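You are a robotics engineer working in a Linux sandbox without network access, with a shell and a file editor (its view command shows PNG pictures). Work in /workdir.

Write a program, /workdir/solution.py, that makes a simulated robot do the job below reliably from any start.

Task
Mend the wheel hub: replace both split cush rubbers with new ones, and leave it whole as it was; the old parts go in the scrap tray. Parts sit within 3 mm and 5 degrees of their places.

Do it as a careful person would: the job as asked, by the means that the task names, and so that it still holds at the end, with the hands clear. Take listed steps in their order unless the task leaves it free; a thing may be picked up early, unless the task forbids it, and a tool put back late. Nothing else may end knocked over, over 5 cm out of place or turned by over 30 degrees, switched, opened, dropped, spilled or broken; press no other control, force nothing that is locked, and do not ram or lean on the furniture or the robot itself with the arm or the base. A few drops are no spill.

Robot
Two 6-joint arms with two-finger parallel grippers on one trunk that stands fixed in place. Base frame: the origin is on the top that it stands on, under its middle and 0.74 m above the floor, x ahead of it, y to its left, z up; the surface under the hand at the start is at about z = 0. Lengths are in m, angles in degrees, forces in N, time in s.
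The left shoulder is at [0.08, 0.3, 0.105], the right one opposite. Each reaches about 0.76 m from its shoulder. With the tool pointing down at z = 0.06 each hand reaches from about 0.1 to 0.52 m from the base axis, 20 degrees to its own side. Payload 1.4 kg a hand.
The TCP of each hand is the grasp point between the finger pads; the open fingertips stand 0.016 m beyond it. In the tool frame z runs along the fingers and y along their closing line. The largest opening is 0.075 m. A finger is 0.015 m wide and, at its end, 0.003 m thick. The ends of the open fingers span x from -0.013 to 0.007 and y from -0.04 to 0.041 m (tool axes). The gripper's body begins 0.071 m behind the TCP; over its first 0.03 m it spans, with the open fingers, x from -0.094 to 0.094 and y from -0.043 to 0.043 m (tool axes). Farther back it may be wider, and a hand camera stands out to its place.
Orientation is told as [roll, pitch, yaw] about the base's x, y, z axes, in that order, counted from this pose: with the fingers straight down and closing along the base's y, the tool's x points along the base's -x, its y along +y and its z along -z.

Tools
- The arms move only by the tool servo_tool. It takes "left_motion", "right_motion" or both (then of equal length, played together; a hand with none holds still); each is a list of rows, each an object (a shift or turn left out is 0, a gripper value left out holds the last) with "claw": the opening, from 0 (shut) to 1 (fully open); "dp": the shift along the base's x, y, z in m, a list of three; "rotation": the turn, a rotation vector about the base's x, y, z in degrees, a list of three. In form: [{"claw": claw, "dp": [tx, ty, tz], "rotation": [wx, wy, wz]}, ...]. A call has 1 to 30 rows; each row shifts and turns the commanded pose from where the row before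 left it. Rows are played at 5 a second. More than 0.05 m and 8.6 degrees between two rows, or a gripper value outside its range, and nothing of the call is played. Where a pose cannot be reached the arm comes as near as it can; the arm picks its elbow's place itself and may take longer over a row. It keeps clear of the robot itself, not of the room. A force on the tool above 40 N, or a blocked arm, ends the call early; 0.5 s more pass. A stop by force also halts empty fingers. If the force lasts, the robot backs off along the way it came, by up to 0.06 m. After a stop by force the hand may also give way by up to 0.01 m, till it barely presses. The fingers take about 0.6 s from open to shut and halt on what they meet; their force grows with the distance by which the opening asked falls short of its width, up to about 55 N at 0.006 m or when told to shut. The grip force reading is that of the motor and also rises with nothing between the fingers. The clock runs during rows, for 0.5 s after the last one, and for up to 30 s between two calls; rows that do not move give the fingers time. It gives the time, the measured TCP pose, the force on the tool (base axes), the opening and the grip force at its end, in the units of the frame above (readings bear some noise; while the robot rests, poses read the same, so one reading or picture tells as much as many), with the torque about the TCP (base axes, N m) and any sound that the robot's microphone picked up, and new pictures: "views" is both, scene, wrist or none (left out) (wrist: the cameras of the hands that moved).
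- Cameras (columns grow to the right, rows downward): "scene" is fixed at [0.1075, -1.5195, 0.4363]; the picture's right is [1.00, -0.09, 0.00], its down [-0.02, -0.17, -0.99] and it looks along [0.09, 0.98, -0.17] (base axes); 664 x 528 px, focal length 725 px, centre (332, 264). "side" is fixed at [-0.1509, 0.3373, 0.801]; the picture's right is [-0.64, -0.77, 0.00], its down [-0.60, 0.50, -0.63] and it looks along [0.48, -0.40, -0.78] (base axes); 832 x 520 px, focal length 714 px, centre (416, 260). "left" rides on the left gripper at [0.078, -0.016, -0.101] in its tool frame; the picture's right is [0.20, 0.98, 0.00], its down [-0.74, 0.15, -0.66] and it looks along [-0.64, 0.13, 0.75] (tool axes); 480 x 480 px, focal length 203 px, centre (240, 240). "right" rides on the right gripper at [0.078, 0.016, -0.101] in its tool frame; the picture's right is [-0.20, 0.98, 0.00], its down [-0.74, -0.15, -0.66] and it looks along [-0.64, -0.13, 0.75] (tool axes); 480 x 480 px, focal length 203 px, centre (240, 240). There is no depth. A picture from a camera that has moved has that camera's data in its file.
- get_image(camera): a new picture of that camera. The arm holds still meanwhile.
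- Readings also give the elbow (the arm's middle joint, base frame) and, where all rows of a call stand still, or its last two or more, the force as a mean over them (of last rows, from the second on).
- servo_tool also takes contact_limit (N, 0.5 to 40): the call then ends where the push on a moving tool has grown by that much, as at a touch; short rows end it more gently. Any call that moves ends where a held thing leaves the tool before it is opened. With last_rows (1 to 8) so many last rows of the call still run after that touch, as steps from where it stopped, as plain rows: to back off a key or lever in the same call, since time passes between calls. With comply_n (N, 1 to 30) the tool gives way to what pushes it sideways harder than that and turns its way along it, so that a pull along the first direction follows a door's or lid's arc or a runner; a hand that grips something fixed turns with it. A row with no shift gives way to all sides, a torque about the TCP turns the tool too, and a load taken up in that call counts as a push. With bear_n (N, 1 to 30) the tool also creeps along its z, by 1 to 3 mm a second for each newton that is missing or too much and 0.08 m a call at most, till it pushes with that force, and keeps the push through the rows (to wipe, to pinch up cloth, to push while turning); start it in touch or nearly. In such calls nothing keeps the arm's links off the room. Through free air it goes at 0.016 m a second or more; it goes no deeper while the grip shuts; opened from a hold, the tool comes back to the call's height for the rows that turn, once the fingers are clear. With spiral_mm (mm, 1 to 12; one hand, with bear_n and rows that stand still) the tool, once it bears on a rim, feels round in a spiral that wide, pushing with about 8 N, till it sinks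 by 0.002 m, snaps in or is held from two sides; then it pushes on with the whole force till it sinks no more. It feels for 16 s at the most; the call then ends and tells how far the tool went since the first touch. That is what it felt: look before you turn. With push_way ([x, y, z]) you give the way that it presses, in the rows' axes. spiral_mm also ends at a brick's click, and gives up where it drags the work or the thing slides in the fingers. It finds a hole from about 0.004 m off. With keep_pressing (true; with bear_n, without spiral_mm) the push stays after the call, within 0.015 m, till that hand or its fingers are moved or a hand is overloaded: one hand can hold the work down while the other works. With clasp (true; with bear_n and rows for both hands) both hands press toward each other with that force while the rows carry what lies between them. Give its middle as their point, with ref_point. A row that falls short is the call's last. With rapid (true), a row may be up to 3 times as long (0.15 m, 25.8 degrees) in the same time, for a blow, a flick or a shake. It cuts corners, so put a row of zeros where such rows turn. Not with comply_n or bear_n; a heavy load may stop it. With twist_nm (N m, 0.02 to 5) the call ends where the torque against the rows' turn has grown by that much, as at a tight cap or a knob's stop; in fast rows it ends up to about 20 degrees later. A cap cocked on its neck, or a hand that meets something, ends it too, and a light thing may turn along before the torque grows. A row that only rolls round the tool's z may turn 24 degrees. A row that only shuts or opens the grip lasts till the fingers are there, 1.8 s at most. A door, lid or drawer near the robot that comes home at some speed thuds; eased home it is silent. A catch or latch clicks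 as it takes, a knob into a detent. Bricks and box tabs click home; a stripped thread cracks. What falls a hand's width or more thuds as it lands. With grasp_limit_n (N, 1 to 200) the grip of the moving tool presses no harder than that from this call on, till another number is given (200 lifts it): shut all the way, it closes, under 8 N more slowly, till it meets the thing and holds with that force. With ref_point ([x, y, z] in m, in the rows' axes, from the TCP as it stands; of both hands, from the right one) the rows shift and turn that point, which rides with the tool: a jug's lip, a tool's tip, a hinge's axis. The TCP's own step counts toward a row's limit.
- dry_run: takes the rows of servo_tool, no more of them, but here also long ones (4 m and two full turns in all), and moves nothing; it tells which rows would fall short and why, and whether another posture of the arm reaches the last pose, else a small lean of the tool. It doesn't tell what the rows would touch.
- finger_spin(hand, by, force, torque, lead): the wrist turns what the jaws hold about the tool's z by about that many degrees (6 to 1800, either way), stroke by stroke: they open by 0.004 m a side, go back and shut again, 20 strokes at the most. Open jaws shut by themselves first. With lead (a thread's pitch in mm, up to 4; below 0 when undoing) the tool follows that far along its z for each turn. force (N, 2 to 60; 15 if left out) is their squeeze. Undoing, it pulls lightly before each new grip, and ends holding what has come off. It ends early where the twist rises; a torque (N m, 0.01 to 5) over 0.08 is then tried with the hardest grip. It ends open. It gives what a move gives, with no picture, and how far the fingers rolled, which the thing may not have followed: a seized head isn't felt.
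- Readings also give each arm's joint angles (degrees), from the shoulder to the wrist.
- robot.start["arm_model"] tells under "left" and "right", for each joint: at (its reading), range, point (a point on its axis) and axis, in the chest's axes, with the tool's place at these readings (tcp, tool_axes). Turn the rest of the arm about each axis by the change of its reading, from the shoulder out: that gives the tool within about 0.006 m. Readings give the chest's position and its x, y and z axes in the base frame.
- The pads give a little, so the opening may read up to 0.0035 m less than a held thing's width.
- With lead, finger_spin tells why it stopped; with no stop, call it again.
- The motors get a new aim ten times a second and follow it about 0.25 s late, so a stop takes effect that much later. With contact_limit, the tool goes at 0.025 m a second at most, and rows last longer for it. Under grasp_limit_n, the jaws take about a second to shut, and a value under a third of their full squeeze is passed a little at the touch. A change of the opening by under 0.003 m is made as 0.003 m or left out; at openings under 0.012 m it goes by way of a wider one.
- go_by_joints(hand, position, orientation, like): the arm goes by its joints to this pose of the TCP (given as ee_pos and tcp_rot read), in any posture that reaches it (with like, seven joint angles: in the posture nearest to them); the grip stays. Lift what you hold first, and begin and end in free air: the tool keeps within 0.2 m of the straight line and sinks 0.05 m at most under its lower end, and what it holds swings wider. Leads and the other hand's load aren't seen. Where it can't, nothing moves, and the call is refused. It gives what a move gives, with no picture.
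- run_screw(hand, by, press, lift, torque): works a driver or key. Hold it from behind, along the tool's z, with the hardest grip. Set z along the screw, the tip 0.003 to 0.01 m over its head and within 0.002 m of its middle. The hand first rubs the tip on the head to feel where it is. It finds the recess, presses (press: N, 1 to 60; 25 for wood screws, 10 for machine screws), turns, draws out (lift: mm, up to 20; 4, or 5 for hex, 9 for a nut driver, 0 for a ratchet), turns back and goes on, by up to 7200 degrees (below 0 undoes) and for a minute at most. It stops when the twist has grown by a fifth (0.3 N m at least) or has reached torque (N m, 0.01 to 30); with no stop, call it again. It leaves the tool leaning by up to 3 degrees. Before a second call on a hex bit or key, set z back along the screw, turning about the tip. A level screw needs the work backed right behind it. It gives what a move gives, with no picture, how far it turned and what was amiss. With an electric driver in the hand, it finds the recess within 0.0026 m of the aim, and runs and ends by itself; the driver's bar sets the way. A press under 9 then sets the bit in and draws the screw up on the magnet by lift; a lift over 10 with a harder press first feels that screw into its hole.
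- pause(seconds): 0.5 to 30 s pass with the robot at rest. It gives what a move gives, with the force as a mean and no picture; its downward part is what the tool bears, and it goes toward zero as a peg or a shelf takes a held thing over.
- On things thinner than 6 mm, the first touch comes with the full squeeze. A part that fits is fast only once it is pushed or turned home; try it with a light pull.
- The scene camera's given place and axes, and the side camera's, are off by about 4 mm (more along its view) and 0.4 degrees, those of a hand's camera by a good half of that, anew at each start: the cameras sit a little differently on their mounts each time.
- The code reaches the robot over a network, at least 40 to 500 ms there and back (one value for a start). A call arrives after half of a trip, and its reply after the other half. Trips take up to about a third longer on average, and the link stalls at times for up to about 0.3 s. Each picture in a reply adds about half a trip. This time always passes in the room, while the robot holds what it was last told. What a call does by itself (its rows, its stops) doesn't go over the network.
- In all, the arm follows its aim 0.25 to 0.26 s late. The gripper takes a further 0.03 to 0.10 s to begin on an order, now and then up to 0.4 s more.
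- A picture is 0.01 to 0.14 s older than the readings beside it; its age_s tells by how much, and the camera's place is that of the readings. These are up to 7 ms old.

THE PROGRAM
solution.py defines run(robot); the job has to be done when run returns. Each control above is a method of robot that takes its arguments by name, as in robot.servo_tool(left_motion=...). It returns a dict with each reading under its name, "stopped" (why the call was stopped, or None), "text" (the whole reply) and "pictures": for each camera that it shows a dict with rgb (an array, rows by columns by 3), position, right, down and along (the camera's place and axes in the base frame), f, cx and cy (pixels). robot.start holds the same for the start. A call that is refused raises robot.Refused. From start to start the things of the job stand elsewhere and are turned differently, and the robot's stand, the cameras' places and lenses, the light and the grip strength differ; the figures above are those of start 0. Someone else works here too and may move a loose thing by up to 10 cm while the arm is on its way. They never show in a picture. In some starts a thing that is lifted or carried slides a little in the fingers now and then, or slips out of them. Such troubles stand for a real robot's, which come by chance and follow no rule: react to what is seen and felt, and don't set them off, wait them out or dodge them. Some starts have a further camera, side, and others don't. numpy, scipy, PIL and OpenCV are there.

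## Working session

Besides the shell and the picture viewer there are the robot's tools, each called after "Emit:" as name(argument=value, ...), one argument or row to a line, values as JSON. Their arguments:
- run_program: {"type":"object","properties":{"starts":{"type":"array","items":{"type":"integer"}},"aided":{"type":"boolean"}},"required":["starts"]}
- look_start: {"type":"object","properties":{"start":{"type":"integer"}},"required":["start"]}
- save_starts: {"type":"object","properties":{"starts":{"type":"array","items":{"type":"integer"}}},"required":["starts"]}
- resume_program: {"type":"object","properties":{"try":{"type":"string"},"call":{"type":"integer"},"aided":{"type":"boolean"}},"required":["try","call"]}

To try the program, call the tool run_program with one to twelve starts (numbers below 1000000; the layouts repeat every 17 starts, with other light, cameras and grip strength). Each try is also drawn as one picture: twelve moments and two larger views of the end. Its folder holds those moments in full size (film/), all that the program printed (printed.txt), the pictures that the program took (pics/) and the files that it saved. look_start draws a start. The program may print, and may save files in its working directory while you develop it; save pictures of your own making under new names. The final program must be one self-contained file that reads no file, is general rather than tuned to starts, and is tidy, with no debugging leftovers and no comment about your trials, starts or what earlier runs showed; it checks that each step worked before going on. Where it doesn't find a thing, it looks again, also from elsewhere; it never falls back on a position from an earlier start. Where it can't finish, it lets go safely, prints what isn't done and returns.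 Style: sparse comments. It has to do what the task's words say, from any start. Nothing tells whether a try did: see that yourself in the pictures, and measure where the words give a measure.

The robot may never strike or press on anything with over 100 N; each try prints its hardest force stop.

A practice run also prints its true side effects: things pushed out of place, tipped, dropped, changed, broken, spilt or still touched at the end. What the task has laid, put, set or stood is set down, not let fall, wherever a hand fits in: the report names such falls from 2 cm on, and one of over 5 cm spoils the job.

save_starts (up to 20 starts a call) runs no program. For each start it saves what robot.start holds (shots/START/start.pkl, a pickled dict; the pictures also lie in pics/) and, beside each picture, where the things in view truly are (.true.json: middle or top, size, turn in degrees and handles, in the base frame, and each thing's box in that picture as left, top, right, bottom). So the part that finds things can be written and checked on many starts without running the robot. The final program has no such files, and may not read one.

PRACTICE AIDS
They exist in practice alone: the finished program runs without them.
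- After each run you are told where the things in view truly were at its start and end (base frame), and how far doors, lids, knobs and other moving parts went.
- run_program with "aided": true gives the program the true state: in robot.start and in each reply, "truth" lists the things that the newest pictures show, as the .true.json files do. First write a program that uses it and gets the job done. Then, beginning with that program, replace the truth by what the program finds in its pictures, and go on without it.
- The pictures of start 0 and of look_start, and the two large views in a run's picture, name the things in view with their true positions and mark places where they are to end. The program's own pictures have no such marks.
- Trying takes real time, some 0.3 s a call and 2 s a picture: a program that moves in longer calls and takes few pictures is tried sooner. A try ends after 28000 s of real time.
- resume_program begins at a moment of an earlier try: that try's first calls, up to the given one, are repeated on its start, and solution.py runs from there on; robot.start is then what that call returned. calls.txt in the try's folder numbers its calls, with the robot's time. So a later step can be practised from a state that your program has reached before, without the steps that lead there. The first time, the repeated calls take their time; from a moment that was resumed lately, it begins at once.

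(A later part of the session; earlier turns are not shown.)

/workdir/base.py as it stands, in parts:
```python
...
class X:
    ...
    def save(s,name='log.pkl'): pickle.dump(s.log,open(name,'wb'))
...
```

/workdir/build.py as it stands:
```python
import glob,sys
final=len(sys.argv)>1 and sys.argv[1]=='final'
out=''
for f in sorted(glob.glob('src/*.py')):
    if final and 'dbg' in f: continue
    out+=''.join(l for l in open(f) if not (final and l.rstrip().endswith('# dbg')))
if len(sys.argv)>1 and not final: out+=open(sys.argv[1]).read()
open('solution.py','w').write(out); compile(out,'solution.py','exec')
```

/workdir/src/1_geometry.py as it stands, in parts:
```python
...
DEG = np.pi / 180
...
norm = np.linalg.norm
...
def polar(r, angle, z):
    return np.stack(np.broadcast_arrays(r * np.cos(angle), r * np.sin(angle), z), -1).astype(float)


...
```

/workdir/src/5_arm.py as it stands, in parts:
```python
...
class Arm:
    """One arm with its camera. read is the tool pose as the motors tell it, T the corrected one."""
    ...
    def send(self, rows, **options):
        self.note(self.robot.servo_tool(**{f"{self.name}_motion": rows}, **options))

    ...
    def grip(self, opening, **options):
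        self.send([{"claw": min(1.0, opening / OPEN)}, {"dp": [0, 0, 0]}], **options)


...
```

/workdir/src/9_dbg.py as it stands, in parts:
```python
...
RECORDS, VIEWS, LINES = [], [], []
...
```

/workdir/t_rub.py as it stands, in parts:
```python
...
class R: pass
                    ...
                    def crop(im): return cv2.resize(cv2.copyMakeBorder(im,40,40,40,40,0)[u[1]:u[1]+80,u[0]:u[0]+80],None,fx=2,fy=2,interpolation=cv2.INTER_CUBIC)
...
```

View /workdir/v/a.png

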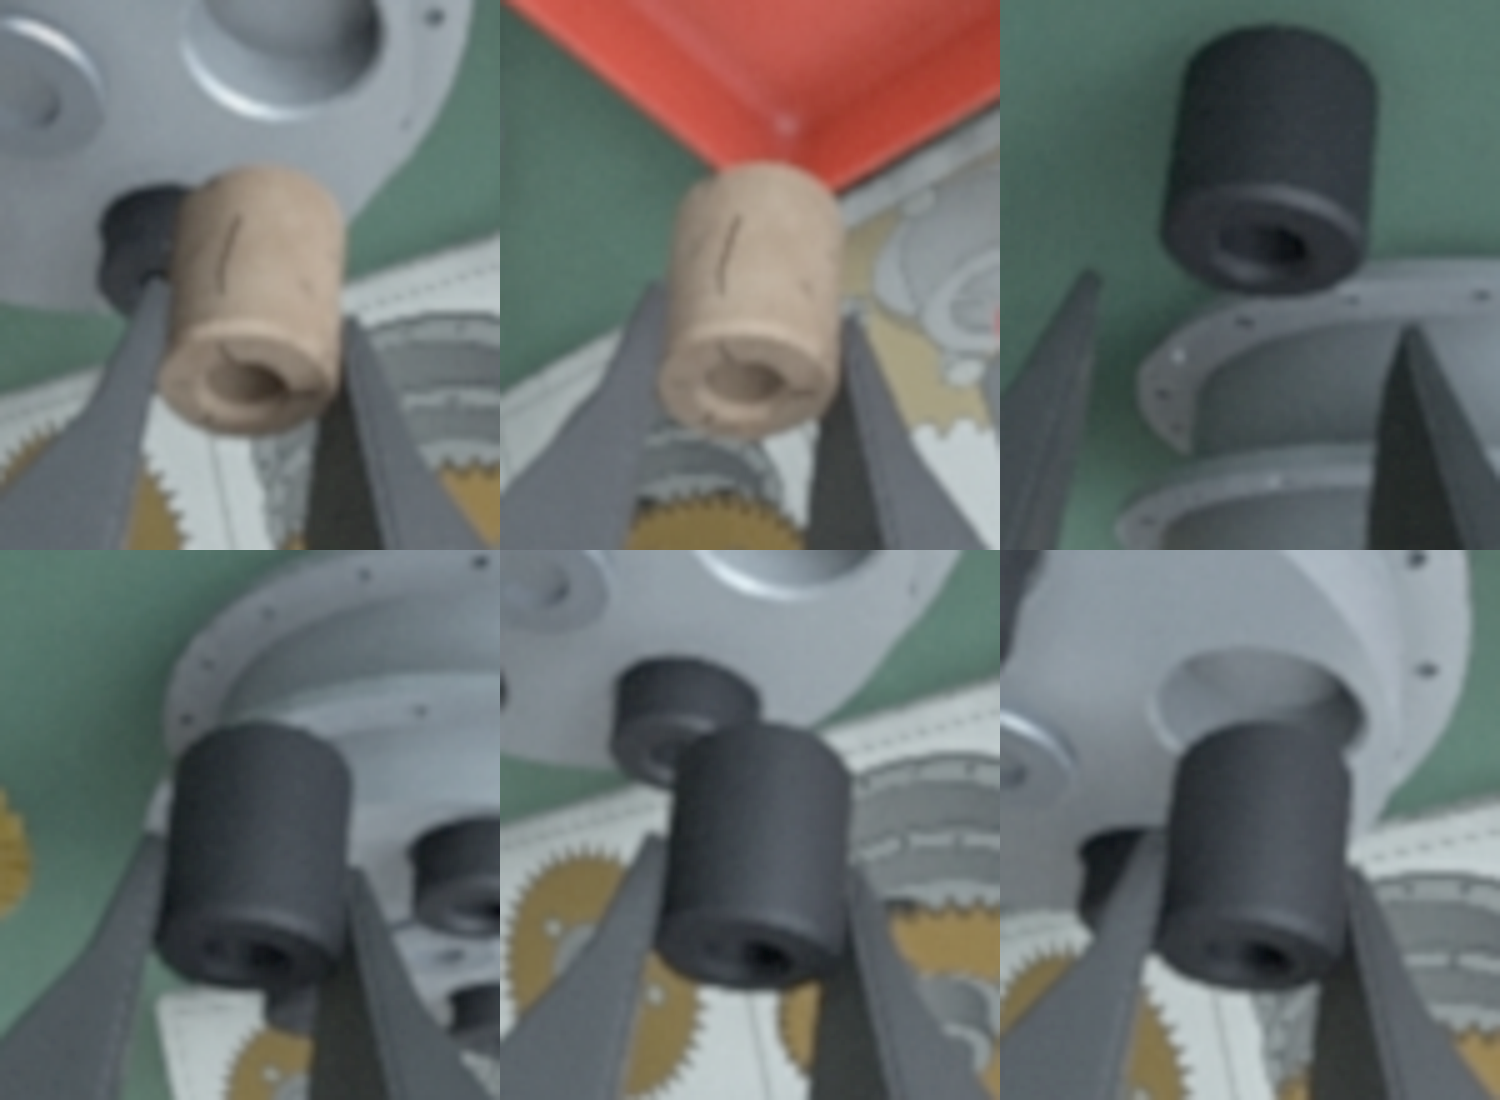

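```bash
cd /workdir && cat > e_pull.py <<'E'


def run(robot):
    arm = Arm(robot, "left")
    def tr():
        t = RECORDS[-1][1]["truth"]
        print("  ", arm.read[:3,3], "w", arm.width, RECORDS[-1][1]["left_grasp_force"], "F", arm.force, [(x["name"][:7], x["centre"], x["yaw"], x["tilt"]) for x in t if x["name"] in ("wheel hub",) or ("split" in x["name"] and x["centre"][1] > 0)], arm.stopped)
    for f in (6, 12, 20):
        arm.grip(0, grasp_limit_n=f); tr()
    for i in range(10):
        arm.send([{"dp": [0, 0, 0.002]}, {"dp": [0, 0, 0]}], views="wrist" if i in (2, 5, 9) else "none"); tr()
    arm.send([{"dp": [0, 0, 0.01]}] * 3, views="wrist"); tr()
    for f in (12, 6, 3):
        arm.grip(0, grasp_limit_n=f, views="wrist"); tr()
    print(RECORDS[-1][1]["text"])
E
python3 build.py e_pull.py
```

```text
(no output)
```

Emit:
resume_program(
  try="007_start0",
  call=19,
  aided=true,
)

```text
start 0: the program ran to its end; ended at 61 s after 17 calls; force stops 0; side effects: split rubber is still touched; picture: runs/008_start0/film.png
truly, at the start (base frame, m): cush rubber middle [0.188, 0.02, 0.014], turned -129.0 degrees; cush rubber middle [0.141, 0.137, 0.014], turned -176.0 degrees; cush rubber middle [0.324, -0.044, 0.062], turned -90.0 degrees; sprocket carrier middle [0.31, 0.0, 0.082], turned -90.0 degrees; axle spacer middle [0.31, 0.0, 0.112], turned -90.0 degrees; split cush rubber middle [0.273, -0.027, 0.062], turned -90.0 degrees; scrap tray top [0.353, 0.178, 0.004], turned -86.0 degrees; cork friction plate middle [0.415, -0.4, 0.016], turned -12.0 degrees; scrap tray middle [0.353, 0.178, 0.015], turned -86.0 degrees; cork friction plate middle [0.255, -0.4, 0.016], turned -64.0 degrees; ribbed board middle [0.415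, -0.48, 0.007], turned -90.0 degrees; ribbed board middle [0.255, -0.48, 0.007], turned -90.0 degrees; cork friction plate middle [0.415, -0.56, 0.016], turned -38.0 degrees; wheel hub leaflet middle [0.542, 0.013, 0.133], turned -86.0 degrees; cork friction plate middle [0.255, -0.56, 0.016], turned -90.0 degrees; wheel hub middle [0.31, 0.0, 0.033], turned -90.0 degrees
truly, at the end (base frame, m): cush rubber middle [0.353, 0.004, 0.062], turned -87.0 degrees; cush rubber middle [0.188, 0.02, 0.014], turned -129.0 degrees; cush rubber middle [0.269, 0.027, 0.062], turned -87.0 degrees; cush rubber middle [0.141, 0.137, 0.014], turned -176.0 degrees; cush rubber middle [0.324, -0.042, 0.062], turned -87.0 degrees; sprocket carrier middle [0.229, -0.184, 0.026], turned -124.0 degrees; axle spacer middle [0.228, -0.184, 0.056], turned -124.0 degrees; split cush rubber middle [0.324, 0.043, 0.11], turned -89.0 degrees; split cush rubber middle [0.272, -0.027, 0.062], turned -87.0 degrees; scrap tray top [0.353, 0.178, 0.004], turned -86.0 degrees; wheel hub middle [0.308, 0.001, 0.033], turned -87.0 degrees; scrap tray middle [0.353, 0.178, 0.015], turned -86.0 degrees; cork friction plate middle [0.255, -0.4, 0.016], turned -64.0 degrees; ribbed board middle [0.255, -0.48, 0.007], turned -90.0 degrees; wheel hub leaflet middle [0.542, 0.013, 0.133], turned -86.0 degrees; cork friction plate middle [0.255, -0.56, 0.016], turned -90.0 degrees
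, [0.323, 0.045, 0.063], -90.0, 1), ('wheel h', [0.309, 0.001, 0.033], -89.0, 0)] None
   [0.3214 0.0442 0.0872] w 0.0268 16.6 F [  0.6  -1.5 -10.9] [('split c', [0.322, 0.045, 0.065], -90.0, 1), ('wheel h', [0.309, 0.001, 0.033], -89.0, 0)] None
   [0.3198 0.0447 0.0882] w 0.0268 15.7 F [ -0.4   0.3 -11.5] [('split c', [0.321, 0.046, 0.066], -89.0, 0), ('wheel h', [0.308, 0.001, 0.033], -88.0, 0)] None
   [0.3191 0.0455 0.09  ] w 0.0268 16.1 F [ -0.5   0.  -12.8] [('split c', [0.32, 0.047, 0.067], -89.0, 0), ('wheel h', [0.308, 0.001, 0.033], -88.0, 0)] None
   [0.3188 0.0456 0.0918] w 0.0268 15.7 F [ -0.8  -0.1 -11.4] [('split c', [0.319, 0.047, 0.069], -89.0, 0), ('wheel h', [0.308, 0.001, 0.033], -87.0, 0)] None
   [0.319  0.045  0.0974] w 0.0268 16.1 F [ 0.7 -1.3 -1.9] [('split c', [0.32, 0.046, 0.076], -89.0, 1), ('wheel h', [0.308, 0.001, 0.033], -87.0, 0)] None
   [0.3215 0.042  0.1018] w 0.0268 15.5 F [ 2.6 -2.7  1.1] [('split c', [0.324, 0.043, 0.08], -89.0, 2), ('wheel h', [0.308, 0.001, 0.033], -87.0, 0)] None
   [0.3222 0.0427 0.1312] w 0.0268 16.4 F [-0.3 -0.6 -0.9] [('split c', [0.324, 0.043, 0.109], -89.0, 2), ('wheel h', [0.308, 0.001, 0.033], -87.0, 0)] None
   [0.322  0.0423 0.1312] w 0.0268 16.1 F [ 0.8  0.5 -1.2] [('split c', [0.324, 0.043, 0.11], -89.0, 2), ('wheel h', [0.308, 0.001, 0.033], -87.0, 0)] None
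   [0.3222 0.0421 0.1315] w 0.0276 10.2 F [-0.8  0.  -0.5] [('split c', [0.324, 0.043, 0.11], -89.0, 2), ('wheel h', [0.308, 0.001, 0.033], -87.0, 0)] None
   [0.3226 0.0429 0.1316] w 0.0282 7.1 F [ 1.4 -0.7  0.5] [('split c', [0.324, 0.043, 0.11], -89.0, 2), ('wheel h', [0.308, 0.001, 0.033], -87.0, 0)] None
time: 60.8
left_ee_pos: [0.3226, 0.0429, 0.1316]
left_tcp_rot: [0.7, -21.6, -41.0]
left_force: [1.4, -0.7, 0.5]
left_mean force: [-0.72, 0.51, -0.72]
left_wrist_torque: [-0.04, -0.01, 0.0]
left_gripper_width: 0.0282
left_grasp_force: 7.1
left_joint angles: [45.0, 10.5, 0.0, 91.8, 56.2, 92.2, 3.6]
left_elbow: [0.108, 0.2519, 0.3651]
right_ee_pos: [0.2167, -0.408, 0.2073]
right_tcp_rot: [0.3, -22.8, -32.8]
right_force: [0.0, 0.2, 0.3]
right_mean force: [-0.08, -0.09, -0.07]
right_wrist_torque: [-0.02, 0.03, -0.04]
right_gripper_width: 0.075
right_grasp_force: 0.1
right_joint angles: [-35.2, -25.3, 0.0, 105.1, 77.4, 88.8, -2.2]
right_elbow: [-0.016, -0.246, 0.344]
left joints allow a turn about the tool's z of: [120.0, -120.0]
chest position: [0.0001, 0.0001, 0.105]
chest axes: [[1.0, 0.0, 0.0], [0.0, 1.0, 0.0], [0.0, 0.0, 1.0]]
```

```bash
cd /workdir && head -12 runs/008_start0/printed.txt | cut -c1-200
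```

```text
   [0.3223 0.0427 0.083 ] w 0.0284 6.2 F [ 0.5  0.6 -0.1] [('wheel h', [0.31, 0.0, 0.033], -90.0, 0)] None
   [0.3224 0.0427 0.083 ] w 0.0278 8.5 F [-0.1  0.   0. ] [('wheel h', [0.31, 0.0, 0.033], -90.0, 0)] None
   [0.3223 0.0426 0.083 ] w 0.0268 16.6 F [ 1.8 -0.9  0.9] [('wheel h', [0.31, 0.0, 0.033], -90.0, 0)] None
   [0.3228 0.0429 0.0831] w 0.0268 16.0 F [-2.3  1.4 -3.1] [('wheel h', [0.31, 0.0, 0.033], -90.0, 0)] None
   [0.3227 0.0431 0.0836] w 0.0268 16.5 F [-1.5  2.1 -8.9] [('wheel h', [0.31, 0.0, 0.033], -90.0, 0)] None
   [0.3223 0.0427 0.0841] w 0.0268 16.4 F [ 2.3 -3.  -8.4] [('split c', [0.324, 0.044, 0.062], -90.0, 0), ('wheel h', [0.31, 0.0, 0.033], -90.0, 0)] None
   [0.3219 0.0438 0.0854] w 0.0268 15.9 F [ -0.3  -0.1 -11.1] [('split c', [0.323, 0.045, 0.063], -90.0, 1), ('wheel h', [0.309, 0.001, 0.033], -89.0, 0)] None
   [0.3214 0.0442 0.0872] w 0.0268 16.6 F [  0.6  -1.5 -10.9] [('split c', [0.322, 0.045, 0.065], -90.0, 1), ('wheel h', [0.309, 0.001, 0.033], -89.0, 0)] None
   [0.3198 0.0447 0.0882] w 0.0268 15.7 F [ -0.4   0.3 -11.5] [('split c', [0.321, 0.046, 0.066], -89.0, 0), ('wheel h', [0.308, 0.001, 0.033], -88.0, 0)] None
   [0.3191 0.0455 0.09  ] w 0.0268 16.1 F [ -0.5   0.  -12.8] [('split c', [0.32, 0.047, 0.067], -89.0, 0), ('wheel h', [0.308, 0.001, 0.033], -88.0, 0)] None
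   [0.3188 0.0456 0.0918] w 0.0268 15.7 F [ -0.8  -0.1 -11.4] [('split c', [0.319, 0.047, 0.069], -89.0, 0), ('wheel h', [0.308, 0.001, 0.033], -87.0, 0)] None
   [0.319  0.045  0.0974] w 0.0268 16.1 F [ 0.7 -1.3 -1.9] [('split c', [0.32, 0.046, 0.076], -89.0, 1), ('wheel h', [0.308, 0.001, 0.033], -87.0, 0)] None
```

```bash
cd /workdir && cat > e_push.py <<'E'


def run(robot):
    arm = Arm(robot, "left")
    def tr(p=True):
        t = RECORDS[-1][1]["truth"]
        hub = [x for x in t if x["name"] == "wheel hub"][0]
        rub = min([x for x in t if x["name"] == "cush rubber"], key=lambda x: norm(np.array(x["centre"][:2]) - (.317, .048)))
        pocket = np.array(hub["centre"]) + polar(.046, (hub["yaw"] + 90 + 72) * DEG, .029)
        if p: print((arm.read[:3,3]*1000).round(1), "w", arm.width, "F", RECORDS[-1][1].get("left_mean force"), "rub", ((rub["centre"] - pocket) * 1000).round(1), rub["tilt"], "hub", hub["centre"], hub["yaw"], str(arm.stopped)[:30])
        return rub["centre"] - pocket
    arm.grip(0, grasp_limit_n=22, views="wrist"); d = tr()
    for off in (0.0035, 0.0025):
        for i in range(2):
            arm.send([{"dp": [-d[0] + off * .75, -d[1] - off * .66, 0.019 - d[2]]}, {"dp": [0, 0, 0]}, {"dp": [0, 0, 0]}]); d = tr(i)
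        for i in range(5):
            arm.send([{"dp": [0, 0, -0.003]}, {"dp": [0, 0, 0]}, {"dp": [0, 0, 0]}]); d = tr()
        if d[2] < 0.011:
            break
    for i in range(7):
        arm.send([{"dp": [0, 0, -0.003]}, {"dp": [0, 0, 0]}, {"dp": [0, 0, 0]}]); d = tr()
    arm.grip(0.042, views="wrist"); tr()
E
python3 build.py e_push.py
```

```text
(no output)
```

Emit:
resume_program(
  try="007_start0",
  call=36,
  aided=true,
)

```text
start 0: the program ran to its end; ended at 103 s after 23 calls; force stops 1, the hardest at 42 N; side effects: wheel hub is still touched; picture: runs/009_start0/film.png
truly, at the start (base frame, m): cush rubber middle [0.188, 0.02, 0.014], turned -129.0 degrees; cush rubber middle [0.141, 0.137, 0.014], turned -176.0 degrees; cush rubber middle [0.324, -0.044, 0.062], turned -90.0 degrees; sprocket carrier middle [0.31, 0.0, 0.082], turned -90.0 degrees; axle spacer middle [0.31, 0.0, 0.112], turned -90.0 degrees; split cush rubber middle [0.273, -0.027, 0.062], turned -90.0 degrees; scrap tray top [0.353, 0.178, 0.004], turned -86.0 degrees; cork friction plate middle [0.415, -0.4, 0.016], turned -12.0 degrees; scrap tray middle [0.353, 0.178, 0.015], turned -86.0 degrees; cork friction plate middle [0.255, -0.4, 0.016], turned -64.0 degrees; ribbed board middle [0.415, -0.48, 0.007], turned -90.0 degrees; ribbed board middle [0.255, -0.48, 0.007], turned -90.0 degrees; cork friction plate middle [0.415, -0.56, 0.016], turned -38.0 degrees; wheel hub leaflet middle [0.542, 0.013, 0.133], turned -86.0 degrees; cork friction plate middle [0.255, -0.56, 0.016], turned -90.0 degrees; wheel hub middle [0.31, 0.0, 0.033], turned -90.0 degrees
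truly, at the end (base frame, m): cush rubber middle [0.353, 0.004, 0.062], turned -87.0 degrees; cush rubber middle [0.319, 0.046, 0.065], turned -129.0 degrees; cush rubber middle [0.268, 0.027, 0.062], turned -87.0 degrees; cush rubber middle [0.141, 0.137, 0.014], turned -176.0 degrees; cush rubber middle [0.324, -0.041, 0.062], turned -87.0 degrees; sprocket carrier middle [0.229, -0.184, 0.026], turned -124.0 degrees; axle spacer middle [0.228, -0.184, 0.056], turned -124.0 degrees; split cush rubber middle [0.357, 0.153, 0.018], turned -100.0 degrees; split cush rubber middle [0.271, -0.027, 0.062], turned -87.0 degrees; scrap tray top [0.353, 0.178, 0.004], turned -86.0 degrees; wheel hub middle [0.307, 0.002, 0.033], turned -87.0 degrees; scrap tray middle [0.353, 0.178, 0.015], turned -86.0 degrees; cork friction plate middle [0.255, -0.4, 0.016], turned -64.0 degrees; wheel hub leaflet middle [0.542, 0.013, 0.133], turned -86.0 degrees; ribbed board middle [0.255, -0.48, 0.007], turned -90.0 degrees; cork friction plate middle [0.255, -0.56, 0.016], turned -90.0 degrees
[315.8  48.6 104.6] w 0.0264 F [-1.74, 1.48, -0.06] rub [-2.9  3.6 25. ] 0 hub [0.307, 0.002, 0.033] -87.0 None
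[321.8  41.6  99.3] w 0.0264 F [-1.85, 2.07, -1.46] rub [ 4.1 -2.4 20. ] 0 hub [0.307, 0.002, 0.033] -87.0 None
[322.4  42.2  96.7] w 0.0264 F [-0.48, -0.05, 1.23] rub [ 4.1 -2.4 18. ] 1 hub [0.307, 0.002, 0.033] -87.0 None
[321.9  42.   93.2] w 0.0264 F [-0.74, 0.81, 2.23] rub [ 3.1 -2.4 14. ] 1 hub [0.307, 0.002, 0.033] -87.0 None
[322.1  42.5  92.7] w 0.0264 F [-0.02, 0.29, 7.79] rub [ 3.1 -2.4 14. ] 0 hub [0.307, 0.002, 0.033] -87.0 None
[322.1  42.6  92. ] w 0.0264 F [-2.76, 1.98, 13.96] rub [ 4.1 -2.4 14. ] 0 hub [0.307, 0.002, 0.033] -87.0 None
[322.5  42.8  91.3] w 0.0264 F [-5.26, 3.25, 18.28] rub [ 4.1 -2.4 14. ] 0 hub [0.307, 0.002, 0.033] -87.0 None
[319.2  44.5  93.7] w 0.0264 F [1.88, -1.7, 0.67] rub [ 1.1 -0.4 14. ] 0 hub [0.307, 0.002, 0.033] -87.0 None
[318.1  44.9  91.7] w 0.0264 F [1.92, -0.96, 2.95] rub [ 0.1  0.6 12. ] 0 hub [0.307, 0.002, 0.033] -87.0 None
[318.6  44.5  89.9] w 0.0264 F [1.16, -0.4, 3.95] rub [ 1.1  0.6 11. ] 0 hub [0.307, 0.002, 0.033] -87.0 None
[318.8  44.6  88.2] w 0.0264 F [-0.24, -0.08, 7.11] rub [1.1 0.6 9. ] 0 hub [0.307, 0.002, 0.033] -87.0 None
[318.5  44.9  85.9] w 0.0264 F [-1.68, 1.33, 11.19] rub [1.1 0.6 8. ] 0 hub [0.307, 0.002, 0.033] -87.0 None
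[318.2  44.7  83.9] w 0.0264 F [-2.17, 2.39, 15.09] rub [1.1 0.6 6. ] 0 hub [0.307, 0.002, 0.033] -87.0 None
[318.2  44.6  82.2] w 0.0264 F [-3.38, 3.25, 14.95] rub [1.1 0.6 5. ] 0 hub [0.307, 0.002, 0.033] -87.0 None
[318.   44.5  80.7] w 0.0264 F [-3.95, 4.54, 19.49] rub [1.1 0.6 3. ] 0 hub [0.307, 0.002, 0.033] -87.0 None
[318.2  45.1  78. ] w 0.0264 F [-5.33, 4.87, 22.62] rub [1.1 0.6 3. ] 1 hub [0.307, 0.002, 0.033] -87.0 None
[318.4  45.4  76.3] w 0.0264 F [-6.82, 5.96, 25.77] rub [1.1 0.6 3. ] 1 hub [0.307, 0.002, 0.033] -87.0 None
[317.9  46.1  75. ] w 0.0264 F [-7.93, 6.9, 30.18] rub [1.1 0.6 3. ] 1 hub [0.307, 0.002, 0.033] -87.0 None
[318.8  45.6  80.5] w 0.0264 F [-11.3, 7.72, 37.43] rub [1.1 0.6 3. ] 1 hub [0.307, 0.002, 0.033] -87.0 stopped in row 3 (left hand): 
[318.3  45.6  79.7] w 0.0264 F [-5.37, 4.19, 21.76] rub [1.1 0.6 3. ] 1 hub [0.307, 0.002, 0.033] -87.0 None
[319.2  45.3  82.8] w 0.0424 F [0.11, 0.06, 0.51] rub [ 0.1 -0.4  3. ] 1 hub [0.307, 0.002, 0.033] -87.0 None
```

```bash
cd /workdir && cat runs/009_start0/printed.txt | cut -c1-200
```

```text
[315.8  48.6 104.6] w 0.0264 F [-1.74, 1.48, -0.06] rub [-2.9  3.6 25. ] 0 hub [0.307, 0.002, 0.033] -87.0 None
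[321.8  41.6  99.3] w 0.0264 F [-1.85, 2.07, -1.46] rub [ 4.1 -2.4 20. ] 0 hub [0.307, 0.002, 0.033] -87.0 None
[322.4  42.2  96.7] w 0.0264 F [-0.48, -0.05, 1.23] rub [ 4.1 -2.4 18. ] 1 hub [0.307, 0.002, 0.033] -87.0 None
[321.9  42.   93.2] w 0.0264 F [-0.74, 0.81, 2.23] rub [ 3.1 -2.4 14. ] 1 hub [0.307, 0.002, 0.033] -87.0 None
[322.1  42.5  92.7] w 0.0264 F [-0.02, 0.29, 7.79] rub [ 3.1 -2.4 14. ] 0 hub [0.307, 0.002, 0.033] -87.0 None
[322.1  42.6  92. ] w 0.0264 F [-2.76, 1.98, 13.96] rub [ 4.1 -2.4 14. ] 0 hub [0.307, 0.002, 0.033] -87.0 None
[322.5  42.8  91.3] w 0.0264 F [-5.26, 3.25, 18.28] rub [ 4.1 -2.4 14. ] 0 hub [0.307, 0.002, 0.033] -87.0 None
[319.2  44.5  93.7] w 0.0264 F [1.88, -1.7, 0.67] rub [ 1.1 -0.4 14. ] 0 hub [0.307, 0.002, 0.033] -87.0 None
[318.1  44.9  91.7] w 0.0264 F [1.92, -0.96, 2.95] rub [ 0.1  0.6 12. ] 0 hub [0.307, 0.002, 0.033] -87.0 None
[318.6  44.5  89.9] w 0.0264 F [1.16, -0.4, 3.95] rub [ 1.1  0.6 11. ] 0 hub [0.307, 0.002, 0.033] -87.0 None
[318.8  44.6  88.2] w 0.0264 F [-0.24, -0.08, 7.11] rub [1.1 0.6 9. ] 0 hub [0.307, 0.002, 0.033] -87.0 None
[318.5  44.9  85.9] w 0.0264 F [-1.68, 1.33, 11.19] rub [1.1 0.6 8. ] 0 hub [0.307, 0.002, 0.033] -87.0 None
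[318.2  44.7  83.9] w 0.0264 F [-2.17, 2.39, 15.09] rub [1.1 0.6 6. ] 0 hub [0.307, 0.002, 0.033] -87.0 None
[318.2  44.6  82.2] w 0.0264 F [-3.38, 3.25, 14.95] rub [1.1 0.6 5. ] 0 hub [0.307, 0.002, 0.033] -87.0 None
[318.   44.5  80.7] w 0.0264 F [-3.95, 4.54, 19.49] rub [1.1 0.6 3. ] 0 hub [0.307, 0.002, 0.033] -87.0 None
[318.2  45.1  78. ] w 0.0264 F [-5.33, 4.87, 22.62] rub [1.1 0.6 3. ] 1 hub [0.307, 0.002, 0.033] -87.0 None
[318.4  45.4  76.3] w 0.0264 F [-6.82, 5.96, 25.77] rub [1.1 0.6 3. ] 1 hub [0.307, 0.002, 0.033] -87.0 None
[317.9  46.1  75. ] w 0.0264 F [-7.93, 6.9, 30.18] rub [1.1 0.6 3. ] 1 hub [0.307, 0.002, 0.033] -87.0 None
[318.8  45.6  80.5] w 0.0264 F [-11.3, 7.72, 37.43] rub [1.1 0.6 3. ] 1 hub [0.307, 0.002, 0.033] -87.0 stopped in row 3 (left hand): 
[318.3  45.6  79.7] w 0.0264 F [-5.37, 4.19, 21.76] rub [1.1 0.6 3. ] 1 hub [0.307, 0.002, 0.033] -87.0 None
[319.2  45.3  82.8] w 0.0424 F [0.11, 0.06, 0.51] rub [ 0.1 -0.4  3. ] 1 hub [0.307, 0.002, 0.033] -87.0 None
```

```bash
cd /workdir && python3 - <<'E'
from PIL import Image
import numpy as np
ims=[]
for n,box in (('047',(70,10,300,250)),('036',(145,0,375,240))):
    im=Image.open(f'runs/007_start0/pics/{n}_left.png').convert('RGB').crop(box).resize((920,960),Image.BICUBIC)
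    a=np.array(im).astype(float); a=np.clip((a-30)*1.5,0,255)
    ims.append(a.astype(np.uint8))
Image.fromarray(np.hstack(ims)).save('v/a.png')
E
```

```text
(no output)
```

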